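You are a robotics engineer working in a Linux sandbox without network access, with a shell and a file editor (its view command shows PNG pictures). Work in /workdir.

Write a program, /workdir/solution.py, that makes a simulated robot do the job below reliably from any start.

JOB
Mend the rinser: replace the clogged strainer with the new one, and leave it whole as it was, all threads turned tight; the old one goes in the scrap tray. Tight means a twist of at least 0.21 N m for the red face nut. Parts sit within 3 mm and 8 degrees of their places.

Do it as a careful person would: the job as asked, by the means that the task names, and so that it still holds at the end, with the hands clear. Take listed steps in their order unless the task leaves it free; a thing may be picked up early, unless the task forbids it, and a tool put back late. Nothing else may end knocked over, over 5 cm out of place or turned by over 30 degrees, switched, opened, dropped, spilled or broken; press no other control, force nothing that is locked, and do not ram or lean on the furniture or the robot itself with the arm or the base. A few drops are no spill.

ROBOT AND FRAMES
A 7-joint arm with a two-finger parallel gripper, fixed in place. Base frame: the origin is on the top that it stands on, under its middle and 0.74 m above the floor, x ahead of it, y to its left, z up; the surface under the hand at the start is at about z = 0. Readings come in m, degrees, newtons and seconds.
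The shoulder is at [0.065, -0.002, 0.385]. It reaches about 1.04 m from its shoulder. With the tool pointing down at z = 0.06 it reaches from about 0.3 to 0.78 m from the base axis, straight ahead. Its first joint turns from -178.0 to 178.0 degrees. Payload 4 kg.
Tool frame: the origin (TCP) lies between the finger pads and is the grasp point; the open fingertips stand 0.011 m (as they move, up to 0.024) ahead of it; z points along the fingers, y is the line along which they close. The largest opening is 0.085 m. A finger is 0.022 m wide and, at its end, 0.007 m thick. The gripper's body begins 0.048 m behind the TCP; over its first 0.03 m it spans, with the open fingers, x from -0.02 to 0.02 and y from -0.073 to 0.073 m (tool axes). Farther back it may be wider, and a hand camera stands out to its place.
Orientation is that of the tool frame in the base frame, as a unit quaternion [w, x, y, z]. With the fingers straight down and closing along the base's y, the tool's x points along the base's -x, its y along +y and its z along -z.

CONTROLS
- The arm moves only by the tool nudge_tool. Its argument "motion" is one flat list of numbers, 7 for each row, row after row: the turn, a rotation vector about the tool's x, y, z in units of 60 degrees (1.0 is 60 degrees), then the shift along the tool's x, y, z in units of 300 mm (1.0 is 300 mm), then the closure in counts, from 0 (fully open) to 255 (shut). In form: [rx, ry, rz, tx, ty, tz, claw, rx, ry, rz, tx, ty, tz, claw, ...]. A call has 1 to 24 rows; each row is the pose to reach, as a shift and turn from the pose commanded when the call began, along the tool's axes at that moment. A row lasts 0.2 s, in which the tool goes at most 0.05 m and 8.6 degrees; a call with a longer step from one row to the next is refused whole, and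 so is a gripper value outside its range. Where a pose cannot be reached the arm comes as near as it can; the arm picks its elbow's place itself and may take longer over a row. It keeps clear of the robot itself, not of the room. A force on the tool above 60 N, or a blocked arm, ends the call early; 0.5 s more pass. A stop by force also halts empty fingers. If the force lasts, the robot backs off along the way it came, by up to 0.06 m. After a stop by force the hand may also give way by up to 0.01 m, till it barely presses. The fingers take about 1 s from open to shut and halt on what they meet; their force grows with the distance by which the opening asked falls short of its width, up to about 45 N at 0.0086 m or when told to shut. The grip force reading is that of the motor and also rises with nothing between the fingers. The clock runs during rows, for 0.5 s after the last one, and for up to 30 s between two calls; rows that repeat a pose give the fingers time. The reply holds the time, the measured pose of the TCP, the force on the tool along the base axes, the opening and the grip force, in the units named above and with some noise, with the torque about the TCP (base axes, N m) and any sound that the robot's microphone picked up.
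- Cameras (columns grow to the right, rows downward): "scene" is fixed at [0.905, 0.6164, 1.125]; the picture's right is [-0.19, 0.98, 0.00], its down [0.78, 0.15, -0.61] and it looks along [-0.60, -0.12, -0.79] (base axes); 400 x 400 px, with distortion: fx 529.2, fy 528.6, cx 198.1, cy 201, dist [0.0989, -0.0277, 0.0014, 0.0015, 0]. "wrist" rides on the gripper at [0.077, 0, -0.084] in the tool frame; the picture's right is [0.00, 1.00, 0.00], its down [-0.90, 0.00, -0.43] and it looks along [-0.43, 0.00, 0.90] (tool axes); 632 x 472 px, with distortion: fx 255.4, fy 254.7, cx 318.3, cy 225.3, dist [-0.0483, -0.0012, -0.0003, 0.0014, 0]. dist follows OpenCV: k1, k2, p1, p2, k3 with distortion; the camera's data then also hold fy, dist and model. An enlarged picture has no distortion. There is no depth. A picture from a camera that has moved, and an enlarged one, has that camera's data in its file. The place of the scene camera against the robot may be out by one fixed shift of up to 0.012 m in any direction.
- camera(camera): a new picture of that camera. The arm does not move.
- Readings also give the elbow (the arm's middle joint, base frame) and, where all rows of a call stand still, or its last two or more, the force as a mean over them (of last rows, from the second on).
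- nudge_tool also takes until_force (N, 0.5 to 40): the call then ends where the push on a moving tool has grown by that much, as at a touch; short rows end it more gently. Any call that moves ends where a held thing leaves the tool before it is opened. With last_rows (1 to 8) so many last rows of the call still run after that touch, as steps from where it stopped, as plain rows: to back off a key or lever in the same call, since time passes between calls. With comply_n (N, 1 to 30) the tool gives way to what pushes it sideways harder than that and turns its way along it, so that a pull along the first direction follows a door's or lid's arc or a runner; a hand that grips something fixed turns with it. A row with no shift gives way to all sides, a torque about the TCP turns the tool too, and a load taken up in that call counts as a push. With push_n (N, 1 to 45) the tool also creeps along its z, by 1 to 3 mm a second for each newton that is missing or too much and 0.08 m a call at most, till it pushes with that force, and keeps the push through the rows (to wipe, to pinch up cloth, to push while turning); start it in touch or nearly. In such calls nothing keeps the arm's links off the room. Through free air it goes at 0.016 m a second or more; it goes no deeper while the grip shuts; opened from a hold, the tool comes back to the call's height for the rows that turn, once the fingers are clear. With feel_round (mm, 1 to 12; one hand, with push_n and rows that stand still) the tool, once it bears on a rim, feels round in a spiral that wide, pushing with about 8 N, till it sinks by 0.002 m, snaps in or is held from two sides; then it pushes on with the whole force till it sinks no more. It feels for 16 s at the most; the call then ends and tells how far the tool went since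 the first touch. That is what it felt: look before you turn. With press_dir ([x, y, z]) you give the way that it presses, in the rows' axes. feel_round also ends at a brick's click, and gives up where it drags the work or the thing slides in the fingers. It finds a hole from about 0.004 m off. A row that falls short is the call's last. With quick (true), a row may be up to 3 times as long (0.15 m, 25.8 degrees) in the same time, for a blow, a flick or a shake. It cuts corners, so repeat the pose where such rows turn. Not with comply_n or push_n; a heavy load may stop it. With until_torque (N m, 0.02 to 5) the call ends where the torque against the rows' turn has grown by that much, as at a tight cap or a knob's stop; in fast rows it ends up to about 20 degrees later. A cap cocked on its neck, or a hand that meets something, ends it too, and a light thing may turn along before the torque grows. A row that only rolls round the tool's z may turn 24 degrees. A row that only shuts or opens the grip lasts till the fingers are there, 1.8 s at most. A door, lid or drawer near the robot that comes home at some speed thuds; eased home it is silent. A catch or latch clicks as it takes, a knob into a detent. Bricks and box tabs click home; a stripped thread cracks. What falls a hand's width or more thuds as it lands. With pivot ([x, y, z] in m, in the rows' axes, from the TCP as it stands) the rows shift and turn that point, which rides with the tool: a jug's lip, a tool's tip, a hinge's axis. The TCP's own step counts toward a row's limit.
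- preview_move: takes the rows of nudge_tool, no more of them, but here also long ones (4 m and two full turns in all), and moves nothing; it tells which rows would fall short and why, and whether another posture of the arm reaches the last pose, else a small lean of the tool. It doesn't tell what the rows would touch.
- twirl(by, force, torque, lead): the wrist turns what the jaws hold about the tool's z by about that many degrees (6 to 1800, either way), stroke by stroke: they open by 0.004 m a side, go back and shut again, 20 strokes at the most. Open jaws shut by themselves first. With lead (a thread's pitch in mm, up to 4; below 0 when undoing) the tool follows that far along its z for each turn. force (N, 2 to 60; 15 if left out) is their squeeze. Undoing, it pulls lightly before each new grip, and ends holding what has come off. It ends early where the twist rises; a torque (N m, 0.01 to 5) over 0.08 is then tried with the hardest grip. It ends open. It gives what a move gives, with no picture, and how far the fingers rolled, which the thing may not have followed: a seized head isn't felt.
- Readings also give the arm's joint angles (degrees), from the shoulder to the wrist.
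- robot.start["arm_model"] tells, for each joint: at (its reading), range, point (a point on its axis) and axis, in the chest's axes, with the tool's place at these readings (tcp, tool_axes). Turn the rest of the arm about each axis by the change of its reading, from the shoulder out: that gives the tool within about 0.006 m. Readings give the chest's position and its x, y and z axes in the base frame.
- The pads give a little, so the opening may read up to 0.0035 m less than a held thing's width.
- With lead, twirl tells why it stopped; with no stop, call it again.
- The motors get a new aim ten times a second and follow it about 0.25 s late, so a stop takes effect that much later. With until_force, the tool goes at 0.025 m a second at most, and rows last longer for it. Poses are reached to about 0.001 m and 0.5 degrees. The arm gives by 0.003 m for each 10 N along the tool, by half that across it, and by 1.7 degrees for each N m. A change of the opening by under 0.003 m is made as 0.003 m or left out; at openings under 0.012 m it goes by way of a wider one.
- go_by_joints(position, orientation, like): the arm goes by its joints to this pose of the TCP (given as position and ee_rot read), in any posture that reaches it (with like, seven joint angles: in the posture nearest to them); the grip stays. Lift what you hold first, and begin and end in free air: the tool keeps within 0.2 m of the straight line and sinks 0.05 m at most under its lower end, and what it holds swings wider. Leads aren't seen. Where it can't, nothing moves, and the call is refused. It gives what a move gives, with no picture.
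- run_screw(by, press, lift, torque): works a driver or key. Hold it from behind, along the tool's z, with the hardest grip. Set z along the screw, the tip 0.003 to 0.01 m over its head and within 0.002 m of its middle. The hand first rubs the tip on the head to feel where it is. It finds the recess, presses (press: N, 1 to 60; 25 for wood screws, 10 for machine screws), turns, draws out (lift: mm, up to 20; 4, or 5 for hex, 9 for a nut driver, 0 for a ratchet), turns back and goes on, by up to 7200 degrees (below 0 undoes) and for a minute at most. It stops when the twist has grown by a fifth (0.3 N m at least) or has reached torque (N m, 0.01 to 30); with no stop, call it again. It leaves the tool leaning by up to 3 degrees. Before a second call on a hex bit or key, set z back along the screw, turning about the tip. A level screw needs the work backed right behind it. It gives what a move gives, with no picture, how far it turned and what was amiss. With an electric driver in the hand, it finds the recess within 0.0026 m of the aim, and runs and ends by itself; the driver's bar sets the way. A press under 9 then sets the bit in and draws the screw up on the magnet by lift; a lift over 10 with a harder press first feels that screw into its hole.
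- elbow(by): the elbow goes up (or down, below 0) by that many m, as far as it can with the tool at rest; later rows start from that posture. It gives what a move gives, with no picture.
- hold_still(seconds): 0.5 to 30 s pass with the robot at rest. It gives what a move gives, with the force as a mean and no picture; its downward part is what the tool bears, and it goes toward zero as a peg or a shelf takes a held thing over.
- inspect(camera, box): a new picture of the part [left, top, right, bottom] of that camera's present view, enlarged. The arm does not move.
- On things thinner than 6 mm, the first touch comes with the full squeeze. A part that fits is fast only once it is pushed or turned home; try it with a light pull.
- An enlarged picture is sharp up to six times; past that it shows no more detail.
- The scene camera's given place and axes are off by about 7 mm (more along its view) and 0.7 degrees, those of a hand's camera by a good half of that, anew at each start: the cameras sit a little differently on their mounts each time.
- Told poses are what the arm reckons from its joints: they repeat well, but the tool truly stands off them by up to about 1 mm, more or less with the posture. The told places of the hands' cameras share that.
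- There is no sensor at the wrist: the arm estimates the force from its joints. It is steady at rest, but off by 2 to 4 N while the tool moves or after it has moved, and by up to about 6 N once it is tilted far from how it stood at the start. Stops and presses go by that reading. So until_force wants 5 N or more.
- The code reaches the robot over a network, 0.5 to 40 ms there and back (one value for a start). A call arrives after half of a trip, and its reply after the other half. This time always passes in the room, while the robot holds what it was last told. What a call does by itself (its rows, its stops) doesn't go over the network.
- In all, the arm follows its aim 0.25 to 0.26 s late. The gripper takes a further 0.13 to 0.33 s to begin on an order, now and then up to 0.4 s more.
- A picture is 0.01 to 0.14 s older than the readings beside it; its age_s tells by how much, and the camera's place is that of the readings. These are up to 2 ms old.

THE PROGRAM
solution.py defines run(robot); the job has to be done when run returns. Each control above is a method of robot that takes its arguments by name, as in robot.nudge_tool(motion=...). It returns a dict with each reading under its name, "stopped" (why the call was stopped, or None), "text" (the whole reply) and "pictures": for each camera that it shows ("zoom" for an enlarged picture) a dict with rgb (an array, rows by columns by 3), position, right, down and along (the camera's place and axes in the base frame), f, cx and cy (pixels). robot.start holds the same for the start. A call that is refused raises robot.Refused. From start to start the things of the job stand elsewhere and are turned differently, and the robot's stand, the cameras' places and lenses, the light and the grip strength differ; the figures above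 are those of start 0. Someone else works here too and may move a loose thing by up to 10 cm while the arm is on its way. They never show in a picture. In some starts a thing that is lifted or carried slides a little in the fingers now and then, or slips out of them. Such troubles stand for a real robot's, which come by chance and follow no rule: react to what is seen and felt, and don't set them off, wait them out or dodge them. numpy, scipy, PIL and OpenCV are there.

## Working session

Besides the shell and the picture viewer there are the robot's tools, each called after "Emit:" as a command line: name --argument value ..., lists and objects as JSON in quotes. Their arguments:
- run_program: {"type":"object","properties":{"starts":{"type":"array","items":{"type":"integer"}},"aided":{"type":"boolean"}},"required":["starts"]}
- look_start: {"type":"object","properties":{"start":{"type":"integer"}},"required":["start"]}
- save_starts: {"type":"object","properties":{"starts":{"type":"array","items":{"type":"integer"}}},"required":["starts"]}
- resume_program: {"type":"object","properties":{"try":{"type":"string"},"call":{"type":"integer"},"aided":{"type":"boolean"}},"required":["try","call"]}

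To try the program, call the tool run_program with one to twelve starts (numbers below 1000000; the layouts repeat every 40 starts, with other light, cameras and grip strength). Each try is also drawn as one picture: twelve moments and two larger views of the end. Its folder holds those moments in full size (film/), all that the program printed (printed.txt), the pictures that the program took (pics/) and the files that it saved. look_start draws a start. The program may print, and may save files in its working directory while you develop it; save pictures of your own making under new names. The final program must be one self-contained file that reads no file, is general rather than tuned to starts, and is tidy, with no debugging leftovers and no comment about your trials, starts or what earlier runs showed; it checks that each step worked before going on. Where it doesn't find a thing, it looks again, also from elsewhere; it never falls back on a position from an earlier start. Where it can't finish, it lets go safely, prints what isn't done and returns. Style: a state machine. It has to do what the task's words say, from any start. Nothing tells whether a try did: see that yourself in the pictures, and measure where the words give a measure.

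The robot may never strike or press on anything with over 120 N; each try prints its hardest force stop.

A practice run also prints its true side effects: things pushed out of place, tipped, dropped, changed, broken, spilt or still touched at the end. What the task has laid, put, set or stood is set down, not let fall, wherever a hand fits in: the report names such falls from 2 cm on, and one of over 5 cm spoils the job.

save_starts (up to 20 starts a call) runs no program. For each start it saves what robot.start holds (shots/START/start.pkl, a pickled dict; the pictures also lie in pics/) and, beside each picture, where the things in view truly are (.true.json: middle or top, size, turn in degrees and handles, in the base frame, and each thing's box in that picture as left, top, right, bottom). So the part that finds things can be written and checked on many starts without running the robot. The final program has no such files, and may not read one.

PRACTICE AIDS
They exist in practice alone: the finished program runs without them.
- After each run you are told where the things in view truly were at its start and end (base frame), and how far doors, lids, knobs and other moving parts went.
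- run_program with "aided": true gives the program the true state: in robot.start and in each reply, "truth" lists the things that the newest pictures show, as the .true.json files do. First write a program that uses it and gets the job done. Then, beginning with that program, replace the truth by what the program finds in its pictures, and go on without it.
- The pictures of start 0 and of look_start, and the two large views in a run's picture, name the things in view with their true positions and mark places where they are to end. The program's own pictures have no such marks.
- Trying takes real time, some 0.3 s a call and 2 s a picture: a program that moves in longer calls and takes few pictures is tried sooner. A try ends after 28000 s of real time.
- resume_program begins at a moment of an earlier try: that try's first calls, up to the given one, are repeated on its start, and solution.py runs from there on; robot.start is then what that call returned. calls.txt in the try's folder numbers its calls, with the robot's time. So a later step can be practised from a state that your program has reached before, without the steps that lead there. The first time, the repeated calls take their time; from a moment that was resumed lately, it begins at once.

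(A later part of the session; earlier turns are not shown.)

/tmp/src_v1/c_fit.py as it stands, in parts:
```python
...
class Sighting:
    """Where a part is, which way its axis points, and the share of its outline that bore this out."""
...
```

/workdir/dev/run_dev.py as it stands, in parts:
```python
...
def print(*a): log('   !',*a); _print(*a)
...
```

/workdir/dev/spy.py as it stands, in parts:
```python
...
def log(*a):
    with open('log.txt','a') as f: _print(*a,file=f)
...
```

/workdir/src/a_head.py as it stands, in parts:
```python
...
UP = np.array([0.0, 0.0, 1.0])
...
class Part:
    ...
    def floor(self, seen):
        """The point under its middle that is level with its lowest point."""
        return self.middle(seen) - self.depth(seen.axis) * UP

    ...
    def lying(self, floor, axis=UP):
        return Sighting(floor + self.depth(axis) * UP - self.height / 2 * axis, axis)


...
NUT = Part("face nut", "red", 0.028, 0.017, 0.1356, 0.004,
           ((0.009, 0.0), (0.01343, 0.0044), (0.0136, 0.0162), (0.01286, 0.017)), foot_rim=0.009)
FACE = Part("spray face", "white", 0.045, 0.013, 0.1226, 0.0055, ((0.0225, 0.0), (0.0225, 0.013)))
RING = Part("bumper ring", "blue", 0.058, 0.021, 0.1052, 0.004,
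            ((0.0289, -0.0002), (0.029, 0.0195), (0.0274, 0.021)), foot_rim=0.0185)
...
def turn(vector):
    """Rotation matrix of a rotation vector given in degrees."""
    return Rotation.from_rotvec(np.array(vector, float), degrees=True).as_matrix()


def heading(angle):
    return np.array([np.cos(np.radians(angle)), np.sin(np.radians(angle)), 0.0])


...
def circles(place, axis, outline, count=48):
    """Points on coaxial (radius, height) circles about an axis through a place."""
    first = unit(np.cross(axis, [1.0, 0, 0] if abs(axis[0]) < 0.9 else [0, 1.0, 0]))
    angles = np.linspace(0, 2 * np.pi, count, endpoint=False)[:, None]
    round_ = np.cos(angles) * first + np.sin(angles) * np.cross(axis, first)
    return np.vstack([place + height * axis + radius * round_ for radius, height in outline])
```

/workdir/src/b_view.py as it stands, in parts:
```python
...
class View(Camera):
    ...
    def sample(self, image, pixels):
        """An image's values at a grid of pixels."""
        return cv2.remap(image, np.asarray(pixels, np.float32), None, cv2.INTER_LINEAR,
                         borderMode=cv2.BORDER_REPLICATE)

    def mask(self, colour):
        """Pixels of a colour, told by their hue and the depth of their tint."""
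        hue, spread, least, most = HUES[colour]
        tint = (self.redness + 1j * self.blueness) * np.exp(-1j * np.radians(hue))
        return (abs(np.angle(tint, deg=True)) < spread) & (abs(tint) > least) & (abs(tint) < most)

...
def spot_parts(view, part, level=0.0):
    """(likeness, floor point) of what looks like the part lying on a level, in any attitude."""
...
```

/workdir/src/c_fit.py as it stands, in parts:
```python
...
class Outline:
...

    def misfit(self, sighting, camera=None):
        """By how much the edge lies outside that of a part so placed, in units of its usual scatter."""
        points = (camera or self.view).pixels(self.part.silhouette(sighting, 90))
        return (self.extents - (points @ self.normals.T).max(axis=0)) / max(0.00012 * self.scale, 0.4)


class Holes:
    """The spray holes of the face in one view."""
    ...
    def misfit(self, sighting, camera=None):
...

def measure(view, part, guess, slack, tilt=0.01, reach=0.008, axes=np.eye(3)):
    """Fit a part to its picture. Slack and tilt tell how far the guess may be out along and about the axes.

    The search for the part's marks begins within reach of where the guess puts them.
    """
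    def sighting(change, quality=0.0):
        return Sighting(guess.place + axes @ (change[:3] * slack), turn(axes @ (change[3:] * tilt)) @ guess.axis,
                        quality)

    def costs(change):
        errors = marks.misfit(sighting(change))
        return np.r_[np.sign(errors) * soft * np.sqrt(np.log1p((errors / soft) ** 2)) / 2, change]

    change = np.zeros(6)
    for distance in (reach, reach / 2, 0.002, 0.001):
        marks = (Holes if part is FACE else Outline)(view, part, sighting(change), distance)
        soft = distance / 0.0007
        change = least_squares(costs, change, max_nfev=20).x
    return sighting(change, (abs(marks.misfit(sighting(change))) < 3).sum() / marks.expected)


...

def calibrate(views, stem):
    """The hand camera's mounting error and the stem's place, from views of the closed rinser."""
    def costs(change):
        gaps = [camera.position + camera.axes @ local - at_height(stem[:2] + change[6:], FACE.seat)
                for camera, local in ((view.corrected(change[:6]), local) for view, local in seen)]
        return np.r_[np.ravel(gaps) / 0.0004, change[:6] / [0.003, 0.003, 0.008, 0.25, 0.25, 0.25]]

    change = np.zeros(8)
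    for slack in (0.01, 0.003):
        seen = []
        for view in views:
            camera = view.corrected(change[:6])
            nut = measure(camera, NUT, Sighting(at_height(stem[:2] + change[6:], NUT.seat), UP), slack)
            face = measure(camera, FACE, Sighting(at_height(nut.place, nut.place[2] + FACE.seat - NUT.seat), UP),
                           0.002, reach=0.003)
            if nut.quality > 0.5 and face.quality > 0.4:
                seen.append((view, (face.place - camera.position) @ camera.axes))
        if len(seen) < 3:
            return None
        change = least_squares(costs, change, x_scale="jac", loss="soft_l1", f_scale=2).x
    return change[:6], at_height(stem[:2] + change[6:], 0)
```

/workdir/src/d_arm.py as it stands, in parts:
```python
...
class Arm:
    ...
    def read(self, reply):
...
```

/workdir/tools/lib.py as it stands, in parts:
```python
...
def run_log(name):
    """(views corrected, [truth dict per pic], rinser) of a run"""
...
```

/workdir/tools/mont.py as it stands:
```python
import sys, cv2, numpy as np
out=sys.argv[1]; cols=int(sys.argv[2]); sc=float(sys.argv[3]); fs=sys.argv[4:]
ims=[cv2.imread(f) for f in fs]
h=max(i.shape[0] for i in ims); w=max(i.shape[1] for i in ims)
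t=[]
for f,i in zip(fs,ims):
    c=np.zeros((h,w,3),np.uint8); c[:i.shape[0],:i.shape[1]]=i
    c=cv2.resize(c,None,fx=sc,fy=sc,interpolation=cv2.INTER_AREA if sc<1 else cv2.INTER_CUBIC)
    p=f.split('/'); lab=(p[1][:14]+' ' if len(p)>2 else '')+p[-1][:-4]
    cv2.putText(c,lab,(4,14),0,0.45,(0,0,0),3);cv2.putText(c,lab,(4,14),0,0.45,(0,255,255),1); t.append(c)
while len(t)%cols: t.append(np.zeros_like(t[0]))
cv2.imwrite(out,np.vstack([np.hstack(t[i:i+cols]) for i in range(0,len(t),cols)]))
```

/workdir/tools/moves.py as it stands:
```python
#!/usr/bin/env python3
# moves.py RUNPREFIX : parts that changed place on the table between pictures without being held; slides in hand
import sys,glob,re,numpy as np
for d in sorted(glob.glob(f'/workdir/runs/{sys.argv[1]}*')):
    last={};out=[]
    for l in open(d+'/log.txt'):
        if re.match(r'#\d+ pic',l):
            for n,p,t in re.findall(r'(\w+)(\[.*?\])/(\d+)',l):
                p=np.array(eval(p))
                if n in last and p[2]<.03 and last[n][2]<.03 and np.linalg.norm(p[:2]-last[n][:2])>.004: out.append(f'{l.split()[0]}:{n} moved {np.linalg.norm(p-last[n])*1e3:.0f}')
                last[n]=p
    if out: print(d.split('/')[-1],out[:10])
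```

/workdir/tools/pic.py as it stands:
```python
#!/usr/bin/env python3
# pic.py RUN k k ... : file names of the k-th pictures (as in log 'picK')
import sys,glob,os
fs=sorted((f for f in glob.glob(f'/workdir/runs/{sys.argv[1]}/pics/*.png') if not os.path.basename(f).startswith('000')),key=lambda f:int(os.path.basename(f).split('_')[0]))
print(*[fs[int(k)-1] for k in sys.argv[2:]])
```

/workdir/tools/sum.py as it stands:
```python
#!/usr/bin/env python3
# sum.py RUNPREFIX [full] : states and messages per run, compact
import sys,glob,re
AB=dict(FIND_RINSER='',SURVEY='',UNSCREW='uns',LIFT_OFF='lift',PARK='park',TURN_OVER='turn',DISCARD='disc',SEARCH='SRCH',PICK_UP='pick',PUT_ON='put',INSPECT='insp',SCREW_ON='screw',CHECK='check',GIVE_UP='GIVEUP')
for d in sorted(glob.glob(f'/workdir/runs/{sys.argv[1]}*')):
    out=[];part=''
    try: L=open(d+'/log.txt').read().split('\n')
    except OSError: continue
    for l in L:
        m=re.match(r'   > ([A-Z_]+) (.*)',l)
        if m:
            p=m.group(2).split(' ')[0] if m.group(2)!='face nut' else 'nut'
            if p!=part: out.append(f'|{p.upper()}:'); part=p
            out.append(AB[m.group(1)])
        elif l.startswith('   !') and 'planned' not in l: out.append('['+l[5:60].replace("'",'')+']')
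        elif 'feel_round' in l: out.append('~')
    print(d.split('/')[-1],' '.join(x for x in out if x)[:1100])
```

Emit:
run_program --starts '[33,34,35,36,37,38,39,2,10,32]' --aided true

```text
start 33: the program ran to its end; ended at 502 s after 329 calls; force stops 0; side effects: none; picture: runs/031_start33/film.png
truly, at the start (base frame, m): new strainer middle [0.424, 0.662, 0.007], turned -63.0 degrees; blue bumper ring middle [0.219, 0.629, 0.116], turned 45.0 degrees; white spray face middle [0.219, 0.629, 0.129], turned 45.0 degrees; red face nut middle [0.219, 0.629, 0.144], turned 45.0 degrees; scrap tray top [0.028, 0.424, 0.004], turned 45.0 degrees; leaflet middle [0.062, 0.704, 0.133], turned 47.0 degrees; scrap tray middle [0.028, 0.424, 0.013], turned 45.0 degrees
truly, at the end (base frame, m): blue bumper ring middle [0.219, 0.629, 0.115], turned 155.0 degrees; white spray face middle [0.219, 0.63, 0.129], turned 64.0 degrees; red face nut middle [0.219, 0.629, 0.144], turned 76.0 degrees; clogged strainer middle [0.027, 0.425, 0.011], turned 79.0 degrees; scrap tray top [0.028, 0.424, 0.004], turned 45.0 degrees; scrap tray middle [0.028, 0.424, 0.013], turned 45.0 degrees; leaflet middle [0.062, 0.704, 0.133], turned 47.0 degrees; brass thumb nut middle [-0.179, 0.16, 0.009], turned 45.0 degrees; brass thumb nut middle [-0.229, 0.202, 0.009], turned 45.0 degrees; brass thumb nut middle [-0.279, 0.244, 0.009], turned 45.0 degrees
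the bumper ring slipped out; looking for it
the new strainer slipped out; looking for it
the rinser is mended

start 34: the program ran to its end; ended at 482 s after 342 calls; force stops 0; side effects: none; picture: runs/031_start34/film.png
truly, at the start (base frame, m): new strainer middle [0.391, 0.741, 0.007], turned 20.0 degrees; blue bumper ring middle [0.219, 0.629, 0.116], turned 45.0 degrees; white spray face middle [0.219, 0.629, 0.129], turned 45.0 degrees; red face nut middle [0.219, 0.629, 0.144], turned 45.0 degrees; scrap tray top [0.028, 0.424, 0.004], turned 45.0 degrees; scrap tray middle [0.028, 0.424, 0.013], turned 45.0 degrees
truly, at the end (base frame, m): new strainer middle [0.22, 0.629, 0.112], turned 14.0 degrees; blue bumper ring middle [0.061, 0.646, 0.029], turned -47.0 degrees; white spray face middle [0.231, 0.416, 0.007], turned -144.0 degrees; red face nut middle [0.185, 0.505, 0.009], turned -64.0 degrees; clogged strainer middle [0.027, 0.424, 0.011], turned 78.0 degrees; scrap tray top [0.028, 0.424, 0.004], turned 45.0 degrees; leaflet middle [0.016, 0.746, 0.133], turned 45.0 degrees; scrap tray middle [0.028, 0.424, 0.013], turned 45.0 degrees
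the bumper ring slipped out; looking for it
not done: fit the bumper ring; fit the spray face; screw the face nut on tight

start 35: the program ran to its end; ended at 533 s after 340 calls; force stops 0; side effects: none; picture: runs/031_start35/film.png
truly, at the start (base frame, m): new strainer middle [0.129, 0.501, 0.007], turned 154.0 degrees; blue bumper ring middle [0.219, 0.629, 0.116], turned 45.0 degrees; white spray face middle [0.219, 0.629, 0.129], turned 45.0 degrees; red face nut middle [0.219, 0.629, 0.144], turned 45.0 degrees; scrap tray top [0.028, 0.424, 0.004], turned 45.0 degrees
truly, at the end (base frame, m): blue bumper ring middle [0.219, 0.629, 0.115], turned 43.0 degrees; white spray face middle [0.219, 0.63, 0.129], turned 45.0 degrees; red face nut middle [0.219, 0.629, 0.144], turned 107.0 degrees; clogged strainer middle [0.027, 0.425, 0.011], turned 78.0 degrees; scrap tray top [0.028, 0.424, 0.004], turned 45.0 degrees; scrap tray middle [0.028, 0.424, 0.013], turned 45.0 degrees; brass thumb nut middle [-0.179, 0.16, 0.009], turned 45.0 degrees; brass thumb nut middle [-0.229, 0.202, 0.009], turned 45.0 degrees; brass thumb nut middle [-0.279, 0.244, 0.009], turned 45.0 degrees
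the bumper ring slipped out; looking for it
the rinser is mended

start 36: the program ran to its end; ended at 488 s after 318 calls; force stops 0; side effects: none; picture: runs/031_start36/film.png
truly, at the start (base frame, m): new strainer middle [0.54, 0.158, 0.007], turned -39.0 degrees; blue bumper ring middle [0.6, 0.24, 0.116], turned 0.0 degrees; white spray face middle [0.6, 0.24, 0.129], turned 0.0 degrees; red face nut middle [0.6, 0.24, 0.144], turned 0.0 degrees; scrap tray top [0.32, 0.23, 0.004], turned 0.0 degrees; leaflet middle [0.681, 0.414, 0.133], turned -2.0 degrees; scrap tray middle [0.32, 0.23, 0.013], turned 0.0 degrees
truly, at the end (base frame, m): blue bumper ring middle [0.599, 0.239, 0.115], turned -1.0 degrees; white spray face middle [0.6, 0.24, 0.129], turned -1.0 degrees; red face nut middle [0.6, 0.24, 0.144], turned -134.0 degrees; clogged strainer middle [0.321, 0.232, 0.011], turned 48.0 degrees; scrap tray top [0.32, 0.23, 0.004], turned 0.0 degrees; scrap tray middle [0.32, 0.23, 0.013], turned 0.0 degrees; leaflet middle [0.681, 0.414, 0.133], turned -2.0 degrees
the new strainer slipped out; looking for it
the rinser is mended

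start 37: the program ran to its end; ended at 400 s after 788 calls; force stops 0; side effects: none; picture: runs/031_start37/film.png
truly, at the start (base frame, m): new strainer middle [0.248, 0.571, 0.007], turned -135.0 degrees; blue bumper ring middle [0.29, 0.45, 0.116], turned -90.0 degrees; white spray face middle [0.29, 0.45, 0.129], turned -90.0 degrees; red face nut middle [0.29, 0.45, 0.144], turned -90.0 degrees; scrap tray top [0.28, 0.73, 0.004], turned -90.0 degrees
truly, at the end (base frame, m): new strainer middle [0.29, 0.45, 0.112], turned -173.0 degrees; white spray face middle [0.165, 0.221, 0.007], turned 23.0 degrees; red face nut middle [0.22, 0.31, 0.009], turned -92.0 degrees; clogged strainer middle [0.279, 0.73, 0.011], turned -125.0 degrees; scrap tray top [0.28, 0.731, 0.004], turned -90.0 degrees
the bumper ring slipped out; looking for it
pick_up: no way there for the arm
pick_up: no way there for the arm
pick_up: no way there for the arm
pick_up: no way there for the arm
pick_up: no way there for the arm
pick_up: no way there for the arm
pick_up: no way there for the arm
pick_up: no way there for the arm
pick_up: no way there for the arm
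pick_up: no way there for the arm
pick_up: no way there for the arm
pick_up: no way there for the arm
not done: fit the bumper ring; fit the spray face; screw the face nut on tight

start 38: the program ran to its end; ended at 624 s after 448 calls; force stops 0; side effects: none; picture: runs/031_start38/film.png
truly, at the start (base frame, m): new strainer middle [0.371, 0.67, 0.007], turned -88.0 degrees; blue bumper ring middle [0.219, 0.629, 0.116], turned 45.0 degrees; white spray face middle [0.219, 0.629, 0.129], turned 45.0 degrees; red face nut middle [0.219, 0.629, 0.144], turned 45.0 degrees; scrap tray top [0.028, 0.424, 0.004], turned 45.0 degrees
truly, at the end (base frame, m): new strainer middle [0.219, 0.63, 0.112], turned -62.0 degrees; blue bumper ring middle [0.204, 0.564, 0.017], turned -83.0 degrees; white spray face middle [0.092, 0.217, 0.007], turned 59.0 degrees; red face nut middle [0.187, 0.503, 0.009], turned -63.0 degrees; clogged strainer middle [0.027, 0.426, 0.011], turned 78.0 degrees; scrap tray top [0.028, 0.424, 0.004], turned 45.0 degrees; leaflet middle [0.185, 0.82, 0.133], turned 43.0 degrees; scrap tray middle [0.028, 0.424, 0.013], turned 45.0 degrees
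the bumper ring slipped out; looking for it
pick_up: something is in the way over the bumper ring
not done: fit the bumper ring; fit the spray face; screw the face nut on tight

start 39: the program ran to its end; ended at 538 s after 357 calls; force stops 0; side effects: none; picture: runs/031_start39/film.png
truly, at the start (base frame, m): new strainer middle [0.453, 0.452, 0.007], turned -34.0 degrees; blue bumper ring middle [0.184, 0.523, 0.116], turned 45.0 degrees; white spray face middle [0.184, 0.523, 0.129], turned 45.0 degrees; red face nut middle [0.184, 0.523, 0.144], turned 45.0 degrees; scrap tray top [0.29, 0.464, 0.004], turned 44.0 degrees; scrap tray middle [0.29, 0.464, 0.013], turned 44.0 degrees
truly, at the end (base frame, m): blue bumper ring middle [0.183, 0.524, 0.115], turned 103.0 degrees; white spray face middle [0.184, 0.523, 0.129], turned -36.0 degrees; red face nut middle [0.184, 0.523, 0.144], turned -104.0 degrees; clogged strainer middle [0.29, 0.465, 0.011], turned -58.0 degrees; scrap tray top [0.29, 0.464, 0.004], turned 44.0 degrees; scrap tray middle [0.29, 0.464, 0.013], turned 44.0 degrees; leaflet middle [-0.045, 0.592, 0.133], turned 40.0 degrees
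the bumper ring slipped out; looking for it
the rinser is mended

start 2: the program ran to its end; ended at 474 s after 310 calls; force stops 0; side effects: none; picture: runs/031_start2/film.png
truly, at the start (base frame, m): new strainer middle [0.007, -0.457, 0.007], turned -23.0 degrees; blue bumper ring middle [0.113, -0.523, 0.116], turned 135.0 degrees; white spray face middle [0.113, -0.523, 0.129], turned 135.0 degrees; red face nut middle [0.113, -0.523, 0.144], turned 135.0 degrees; scrap tray top [0.318, -0.714, 0.004], turned 135.0 degrees
truly, at the end (base frame, m): blue bumper ring middle [0.113, -0.524, 0.115], turned 132.0 degrees; white spray face middle [0.113, -0.523, 0.129], turned 132.0 degrees; red face nut middle [0.113, -0.523, 0.144], turned 111.0 degrees; clogged strainer middle [0.317, -0.717, 0.011], turned 105.0 degrees; scrap tray top [0.319, -0.715, 0.004], turned 135.0 degrees; scrap tray middle [0.319, -0.715, 0.013], turned 135.0 degrees; leaflet middle [0.029, -0.7, 0.133], turned 141.0 degrees
the face nut slipped out; looking for it
the rinser is mended

start 10: the program ran to its end; ended at 489 s after 313 calls; force stops 0; side effects: none; picture: runs/031_start10/film.png
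truly, at the start (base frame, m): new strainer middle [0.726, 0.12, 0.007], turned -17.0 degrees; blue bumper ring middle [0.6, 0.34, 0.116], turned 0.0 degrees; white spray face middle [0.6, 0.34, 0.129], turned 0.0 degrees; red face nut middle [0.6, 0.34, 0.144], turned 0.0 degrees; scrap tray top [0.32, 0.33, 0.004], turned 0.0 degrees
truly, at the end (base frame, m): blue bumper ring middle [0.599, 0.34, 0.115], turned -2.0 degrees; white spray face middle [0.6, 0.34, 0.129], turned -3.0 degrees; red face nut middle [0.6, 0.34, 0.144], turned -68.0 degrees; clogged strainer middle [0.319, 0.329, 0.011], turned 19.0 degrees; scrap tray top [0.32, 0.33, 0.004], turned 0.0 degrees; scrap tray middle [0.32, 0.33, 0.013], turned 0.0 degrees; leaflet middle [0.567, 0.5, 0.133], turned 2.0 degrees; brass thumb nut middle [-0.013, 0.29, 0.009], turned 0.0 degrees; brass thumb nut middle [-0.019, 0.355, 0.009], turned 0.0 degrees; brass thumb nut middle [-0.025, 0.42, 0.009], turned 0.0 degrees
the bumper ring slipped out; looking for it
the rinser is mended

start 32: the program ran to its end; ended at 494 s after 320 calls; force stops 0; side effects: none; picture: runs/031_start32/film.png
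truly, at the start (base frame, m): new strainer middle [0.617, 0.205, 0.007], turned -176.0 degrees; blue bumper ring middle [0.55, 0.34, 0.116], turned 0.0 degrees; white spray face middle [0.55, 0.34, 0.129], turned 0.0 degrees; red face nut middle [0.55, 0.34, 0.144], turned 0.0 degrees; scrap tray top [0.27, 0.33, 0.004], turned 0.0 degrees; scrap tray middle [0.27, 0.33, 0.013], turned 0.0 degrees; leaflet middle [0.635, 0.542, 0.133], turned -8.0 degrees
truly, at the end (base frame, m): blue bumper ring middle [0.551, 0.34, 0.115], turned 116.0 degrees; white spray face middle [0.551, 0.34, 0.129], turned 116.0 degrees; red face nut middle [0.55, 0.34, 0.144], turned 113.0 degrees; clogged strainer middle [0.269, 0.331, 0.011], turned 38.0 degrees; scrap tray top [0.27, 0.33, 0.004], turned 0.0 degrees; scrap tray middle [0.27, 0.33, 0.013], turned 0.0 degrees; brass thumb nut middle [-0.063, 0.29, 0.009], turned 0.0 degrees; brass thumb nut middle [-0.069, 0.355, 0.009], turned 0.0 degrees; brass thumb nut middle [-0.075, 0.42, 0.009], turned 0.0 degrees
the bumper ring slipped out; looking for it
the rinser is mended
```

```bash
cd /workdir; python3 tools/sum.py 031 | sed -E 's/ slipped out; looking for it//g; s/\[MOVED \[[^]]*\]\]/M/g; s/\[the rinser is mended\]/OK/' | cut -c1-520; python3 tools/moves.py 031 | cut -c1-200
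```

```text
031_start10 |NUT: uns park turn |BUMPER: lift park [DROP (bumper, PARK, 0)] [the bumper ring] insp SRCH pick M pick park turn |CLOGGED: lift disc M disc |NEW: pick M pick put insp |BUMPER: pick put insp |SPRAY: insp |NUT: pick M pick put screw |: check OK
031_start2 |NUT: uns park turn |BUMPER: lift park turn |CLOGGED: lift disc M disc |NEW: pick put insp |BUMPER: pick M pick put insp |SPRAY: insp |NUT: pick M pick put [DROP (face, PUT_ON, 1)] [the face nut] insp pick put screw |: check OK
031_start32 |NUT: uns park turn |BUMPER: lift park [DROP (bumper, PARK, 0)] [the bumper ring] insp SRCH pick M pick park turn |CLOGGED: lift disc M disc |NEW: pick M pick put insp |BUMPER: pick put insp |SPRAY: insp |NUT: pick M pick put screw |: check OK
031_start33 |NUT: uns park turn |BUMPER: lift park [the bumper ring] insp SRCH pick park turn |CLOGGED: lift disc |NEW: pick M pick put [DROP (new, PUT_ON, 1)] [the new strainer] insp |BUMPER: pick M pick put insp |SPRAY: insp SRCH pick M pick put insp |NUT: pick M pick put screw |: check OK
031_start34 |NUT: uns park turn |BUMPER: lift park turn |CLOGGED: lift disc |NEW: pick put insp |BUMPER: pick M pick put [DROP (bumper, PUT_ON, 0)] [the bumper ring] insp SRCH pick pick pick SRCH insp SRCH pick pick pick SRCH insp SRCH pick pick pick pick pick SRCH insp SRCH pick GIVEUP [not done: fit the bumper ring; fit the spray face; scre]
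031_start35 |NUT: uns park turn |BUMPER: lift park turn |CLOGGED: lift disc M disc |NEW: pick M pick put insp |BUMPER: pick M pick put [DROP (bumper, PUT_ON, 1)] [the bumper ring] insp |SPRAY: insp SRCH pick M pick pick park turn pick put insp |NUT: pick M pick put screw |: check OK
031_start36 |NUT: uns park turn |BUMPER: lift park turn |CLOGGED: lift disc M disc |NEW: pick put [DROP (new, PUT_ON, 1)] [the new strainer] insp |BUMPER: pick M pick put insp |SPRAY: insp |NUT: pick SRCH pick park turn pick put screw |: check OK
031_start37 |NUT: uns park turn |BUMPER: lift park turn |CLOGGED: lift disc M disc |NEW: pick put insp |BUMPER: pick M pick put [DROP (bumper, PUT_ON, 0)] [the bumper ring] insp SRCH pick [pick_up: no way there for the arm] pick [pick_up: no way there for the arm] pick [pick_up: no way there for the arm] pick [pick_up: no way there for the arm] pick [pick_up: no way there for the arm] pick [pick_up: no way there for the arm] pick [pick_up: no way there for the arm] pick [pick_up: no way there for the arm] pick [pic
031_start38 |NUT: uns park turn |BUMPER: lift park turn |CLOGGED: lift disc |NEW: pick M pick put insp |BUMPER: pick M pick put [DROP (bumper, PUT_ON, 0)] [the bumper ring] insp SRCH pick pick [pick_up: something is in the way over the bumper ring] pick SRCH insp SRCH pick pick SRCH insp SRCH pick pick SRCH insp SRCH pick pick SRCH insp SRCH pick pick SRCH insp SRCH pick GIVEUP [not done: fit the bumper ring; fit the spray face; scre]
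031_start39 |NUT: uns park turn |BUMPER: lift park [DROP (bumper, PARK, 0)] [the bumper ring] insp SRCH pick M pick park turn turn turn |CLOGGED: lift disc M disc |NEW: pick M pick put insp |BUMPER: pick M pick put insp |SPRAY: insp SRCH pick M pick put insp |NUT: pick M pick put screw |: check OK
031_start35 ['#117:tub moved 60', '#120:tub moved 60']
031_start36 ['#197:fac moved 74']
031_start37 ['#179:fac moved 26']
```

```bash
cd /workdir && for s in 34 38; do a=$(grep -n '! DROP' runs/031_start$s/log.txt | cut -d: -f1); sed -n "$a,\$p" runs/031_start$s/log.txt | grep '> \|pic\|nudge' | sed -E 's/ +/ /g; s/\[ /[/g; s/(new|fac|clo|tub|spr)\[[^ ]*//g; s/ F=.*j7=[-0-9]*//; s/ t=[0-9.]*//; s/ +/ /g' | sed -n '8,36p' | cut -c1-120; echo; done; a=$(grep -n '! DROP' runs/031_start37/log.txt | cut -d: -f1); sed -n "$a,\$p" runs/031_start37/log.txt | grep -o 'bum\[[^ ]*' | tail -1;  sed -n "$a,\$p" runs/031_start37/log.txt | grep 'preview\|REFUSED' | cut -d' ' -f2- | sed -E 's/[0-9]+, //g; s/short by.*//' | sort | uniq -c | sort -rn | head -5 | cut -c1-200
```

```text
 > INSPECT bumper ring
#180 nudge1 [0.2068 0.5848 0.2204] sp=-0 ln=[-0.1 0.3] 
#182 nudge5 [0.2189 0.629 0.2004] sp=-0 ln=[-0.1 0.3] 
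#183 pic34 inspect wrist bum[0.061,0.646,0.029]/48 
 > seat bumper ring <[-0.3 2.8 -0.7] [-0. 0.] q0.08>
 > on head <[208.4 629.6 159. ] [57.3 0. ] q0.00>
 > SEARCH bumper ring
#184 nudge1 [0.2189 0.6289 0.2004] sp=-0 ln=[-0.1 0.3] 
#185 pic35 camera wrist bum[0.061,0.646,0.029]/48 
 > PICK_UP bumper ring
#187 nudge14 [0.0636 0.6454 0.2009] sp=45 ln=[20.1 19.8] 
#188 pic36 camera wrist bum[0.061,0.646,0.029]/48 
#189 pic37 inspect wrist bum[0.061,0.646,0.029]/48 
 > seen <[65.2 650.9 29. ] [-20.8 -53.4]v q0.48>
 > PICK_UP bumper ring
#191 nudge15 [0.0596 0.636 0.2001] sp=-21 ln=[18.8 -6.9] 
#192 pic38 camera wrist bum[0.061,0.646,0.029]/48 
#193 pic39 inspect wrist bum[0.061,0.646,0.029]/48 
 > seen <[65.4 647.1 27. ] [-56.2 11.4]v q0.74>
 > PICK_UP bumper ring
#195 nudge20 [0.0604 0.6482 0.1995] sp=79 ln=[3.6 19.8] 
#196 pic40 camera wrist bum[0.061,0.646,0.029]/48 
#197 pic41 inspect wrist bum[0.061,0.646,0.029]/48 
 > seen <[62.9 652.5 29. ] [-2.4 -57.2]v q0.43>
 > SEARCH bumper ring
#198 nudge1 [0.0605 0.6482 0.1996] sp=79 ln=[3.6 19.8] 
#199 pic42 camera wrist bum[0.061,0.646,0.029]/48 
#200 pic43 camera scene bum[0.061,0.646,0.029]/48 
#203 nudge18 [0.2115 0.6009 0.3002] sp=-0 ln=[-0.1 0.3] 

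 > INSPECT bumper ring
#182 nudge1 [0.207 0.5842 0.2201] sp=0 ln=[0. 0.2] 
#184 nudge5 [0.2185 0.6298 0.2001] sp=0 ln=[0. 0.2] 
#185 pic36 inspect wrist bum[0.204,0.564,0.017]/167 
 > seat bumper ring <[0.1 1.8 -0.4] [-0. 0.] q0.06>
 > on head <[230.4 638.1 148.3] [-57.3 1.8]v q0.35>
 > on head <[213.7 637.8 160.9] [29.3 -49.2] q0.02>
 > SEARCH bumper ring
#186 nudge1 [0.2185 0.6297 0.2002] sp=0 ln=[0. 0.2] 
#187 pic37 camera wrist bum[0.204,0.564,0.017]/167 
#188 pic38 camera scene bum[0.204,0.564,0.017]/167 
 > PICK_UP bumper ring
#190 nudge22 [0.1984 0.5661 0.2006] sp=135 ln=[5.1 -8.4] 
#191 pic39 camera wrist bum[0.204,0.564,0.017]/167 
#192 pic40 inspect wrist bum[0.204,0.564,0.017]/167 
 > seen <[202. 561.4 25.3] [2.1 12.5]v q1.00>
 > PICK_UP bumper ring
#194 nudge21 [0.2025 0.5619 0.2008] sp=5 ln=[10. -1.5] 
#195 pic41 camera wrist bum[0.204,0.564,0.017]/167 
#196 pic42 inspect wrist bum[0.204,0.564,0.017]/167 
 > seen <[203.3 566.1 27.8] [0. 0.]v q0.86>
#197 nudge24 {'until_force': 10} [0.2022 0.5633 0.0835] sp=5 ln=[9.9 -1.4] 
#198 nudge3 {'until_force': 10} [0.2025 0.564 0.0695] sp=5 ln=[9.9 -1.4] 
#199 pic43 inspect wrist bum[0.204,0.564,0.017]/167 
 > seen <[202.7 561.8 25.2] [1.9 13.5]v q0.74>
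#200 nudge10 {'until_force': 10} [0.2023 0.5649 0.0505] sp=5 ln=[10.5 -1.4] STOP in row 7: the force on the tool changed
#201 nudge6 {'until_force': 10} [0.2032 0.5666 0.0493] sp=5 ln=[11.5 -2. ] STOP in row 4: the force on the tool changed 
#202 nudge6 {'until_force': 10} [0.2033 0.5672 0.0494] sp=5 ln=[11.3 -2. ] STOP in row 3: the force on the tool changed 
 ! pick_up: something is in the way over the bumper ring

bum[0.007,0.139,0.028]/90
     96 preview would fall short: row 8 (row 6: the arm would meet the robot's body; 
     88 preview would fall short: row 10 (row 8: the arm would meet the robot's body; 
     76 preview would fall short: row 13 (row 11: the arm would meet the robot's body; 
     34 preview would fall short: row 16 (row 14: the arm would meet the robot's body; 
     32 preview would fall short: row 11 (row 9: the arm would meet the robot's body; 
```

```bash
cd /workdir && python3 tools/mont.py /tmp/m.png 3 0.7 $(python3 tools/pic.py 031_start34 36 37 39) $(python3 tools/pic.py 031_start38 39 42 43); a=$(grep -n 'something is in the way' runs/031_start38/log.txt | cut -d: -f1); sed -n "$a,\$p" runs/031_start38/log.txt | grep '> ' | cut -c1-80 | sed -n '1,12p' | tr '\n' ';'
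```

```text
   > PICK_UP bumper ring;   > seen <[202.6 562.6  25.3] [ 2.  13.9]v q0.81>;   > seen <[203.  565.2   4. ] [0. 0.] q0.00>;   > SEARCH bumper ring;   > INSPECT bumper ring;   > seat bumper ring <[ 0.1  1.9 -0.5] [0. 0.] q0.06>;   > on head <[206.  647.  145.8] [ 44.  -36.7]v q0.32>;   > on head <[207.9 629.4 159. ] [57.3  0. ] q0.00>;   > SEARCH bumper ring;   > PICK_UP bumper ring;   > seen <[202.1 561.5  25.4] [ 2.2 12.6]v q1.00>;   > PICK_UP bumper ring;
```

View /tmp/m.png

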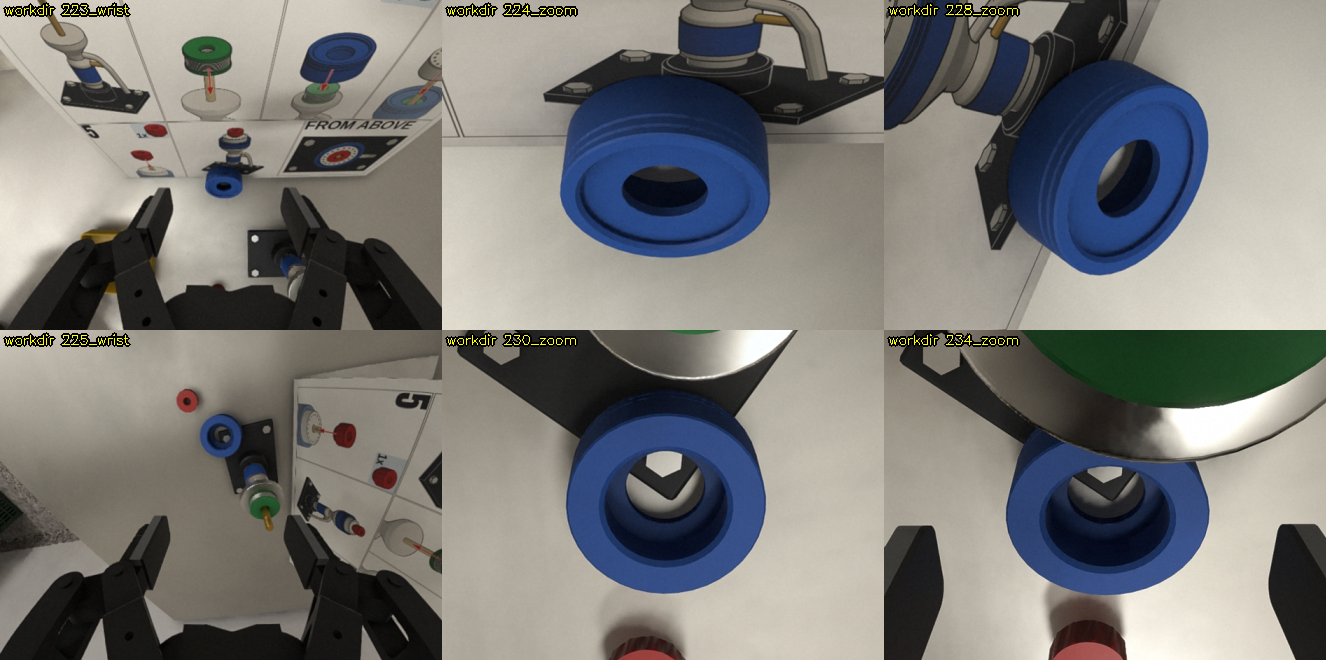

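```bash
cd /workdir && rm -rf /tmp/src_v2 && cp -r src /tmp/src_v2 && python3 - <<'E'
p='src/c_fit.py'; s=open(p).read()
a=s.index('def measure(view'); b=s.index('def calibrate(')
s=s[:a]+'''def measure(views, part, guess, slack, tilt=0.01, reach=0.008, axes=np.eye(3)):
    """Fit a part to its pictures. Slack and tilt tell how far the guess may be out along and about the axes.

    The search for the part's marks begins within reach of where the guess puts them.
    """
    def sighting(change, quality=0.0):
        return Sighting(guess.place + axes @ (change[:3] * slack), turn(axes @ (change[3:] * tilt)) @ guess.axis,
                        quality)

    def misfits(change):
        seen = sighting(change)
        return np.concatenate([mark.misfit(seen) for mark in marks])

    def costs(change):
        errors = misfits(change)
        return np.r_[np.sign(errors) * soft * np.sqrt(np.log1p((errors / soft) ** 2)) / 2, change]

    change = np.zeros(6)
    for distance in (reach, reach / 2, 0.002, 0.001):
        marks = [(Holes if part is FACE else Outline)(view, part, sighting(change), distance) for view in views]
        soft = distance / 0.0007
        change = least_squares(costs, change, max_nfev=20).x
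    return sighting(change, (abs(misfits(change)) < 3).sum() / sum(mark.expected for mark in marks))


def wrong_end_up(views, part, seen):
    """Whether the rim that marks a part's foot shows that it lies the other way up than the sighting has it."""
    def shows_rim(view):
        pixels = view.pixels(circles(seen.place, seen.axis, across)).reshape(len(across), -1, 2)
        shade = np.log(view.sample(view.smooth.mean(axis=2), pixels) + 8)
        own = view.sample(view.mask(part.colour).astype(np.float32), pixels).min(axis=0) > 0.5
        return np.median(np.ptp(shade, axis=0) * own) > 0.11

    if not part.foot_rim or seen.on_its_side:
        return False
    foot_up = seen.tilt > 90
    across = [(part.foot_rim + step, 0.0 if foot_up else part.height) for step in np.linspace(-0.0012, 0.0012, 9)]
    return np.mean([shows_rim(view) != foot_up for view in views]) > 0.5


def attitude(views, part, floor):
    """How a part lies near a floor point: flat if that fits the pictures well, else as it fits them best."""
    def merit(seen):
        return seen.quality - 10 * abs(part.floor(seen)[2] - floor[2]) - 0.3 * wrong_end_up(views, part, seen)

    def leaning(slope):
        return [turn(slope * heading(angle)) @ UP for angle in range(0, 360, 45)]

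    ends, tries = (1, -1) if part.foot_rim else (1,), []
    for axes, tilt in (([UP], 0.01), ([UP] + leaning(90)[:4], 10), (leaning(45), 10)):
        tries += [measure(views, part, part.lying(floor, end * axis), 0.006, tilt) for axis in axes for end in ends]
        if max(map(merit, tries)) > 0.8:
            break
    return max(tries, key=merit)


'''+s[b:]
s=s.replace("nut = measure(camera, NUT","nut = measure([camera], NUT").replace("face = measure(camera, FACE","face = measure([camera], FACE")
s=s.replace('''    def misfit(self, sighting, camera=None):
        """By how''','''    def misfit(self, sighting):
        """By how''').replace("points = (camera or self.view).pixels(","points = self.view.pixels(")
s=s.replace('''    def misfit(self, sighting, camera=None):
        if not len(self.pixels):
            return np.zeros(0)
        camera = camera or self.view
        rays, middle = camera.rays(self.pixels), sighting.place + self.LEVEL * sighting.axis
        hits = camera.position + rays * ((middle - camera.position) @ sighting.axis / (rays @ sighting.axis))[:, None]
''','''    def misfit(self, sighting):
        """By how much the holes lie outside their circle on a face so placed, in units of their usual scatter."""
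        if not len(self.pixels):
            return np.zeros(0)
        eye, rays = self.view.position, self.view.rays(self.pixels)
        middle = sighting.place + self.LEVEL * sighting.axis
        hits = eye + rays * ((middle - eye) @ sighting.axis / (rays @ sighting.axis))[:, None]
''')
open(p,'w').write(s)
E
cd tools && python3 - <<'E'
from lib import *
import time
for run,ks,part,key in (('031_start34',(37,39,41),RING,'bum'),('031_start38',(40,42),RING,'bum')):
    view,info,rin=run_log(run); vs=[view(k) for k in ks]
    fl=[max(spot_parts(view(k-1),part),key=lambda i:i[0]-10*(np.linalg.norm(i[1][:2]-info[k][2][key][0][:2])>.04)) for k in ks]
    print(fl); floor=np.mean([f for _,f in fl],0)
    t=time.time(); s=attitude(vs,part,floor); print(run,part.middle(s),s.axis,round(s.tilt),s.quality,info[ks[0]][2][key],time.time()-t)
    for v in vs:
        m=measure([v],part,s,np.array([.005,.005,.001])); print('   track',part.middle(m),round(m.quality,2),wrong_end_up([v],part,m))
E
```

```text
[(np.float64(0.8975609756097561), array([0.0603, 0.6472, 0.    ])), (np.float64(0.9018485915492958), array([0.059 , 0.6465, 0.    ])), (np.float64(0.8847517730496454), array([0.0619, 0.6473, 0.    ]))]
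031_start34 [0.0613 0.6463 0.0277] [ 0.497  -0.5411  0.6784] 47 0.8623188405797102 (array([0.061, 0.646, 0.029]), 48.0) 7.852341890335083
   track [0.0616 0.6464 0.0279] 0.96 False
   track [0.0616 0.6459 0.028 ] 0.93 False
   track [0.0612 0.6463 0.0278] 0.93 False
[(np.float64(0.9258320126782884), array([0.2039, 0.564 , 0.    ])), (np.float64(0.9463493344090359), array([0.2026, 0.5652, 0.    ]))]
031_start38 [0.2031 0.5644 0.0134] [ 0.04    0.2772 -0.96  ] 164 0.7291666666666666 (array([0.204, 0.564, 0.017]), 167.0) 5.502278089523315
   track [0.2027 0.5639 0.0145] 0.83 False
   track [0.2032 0.5649 0.0148] 1.0 False
```

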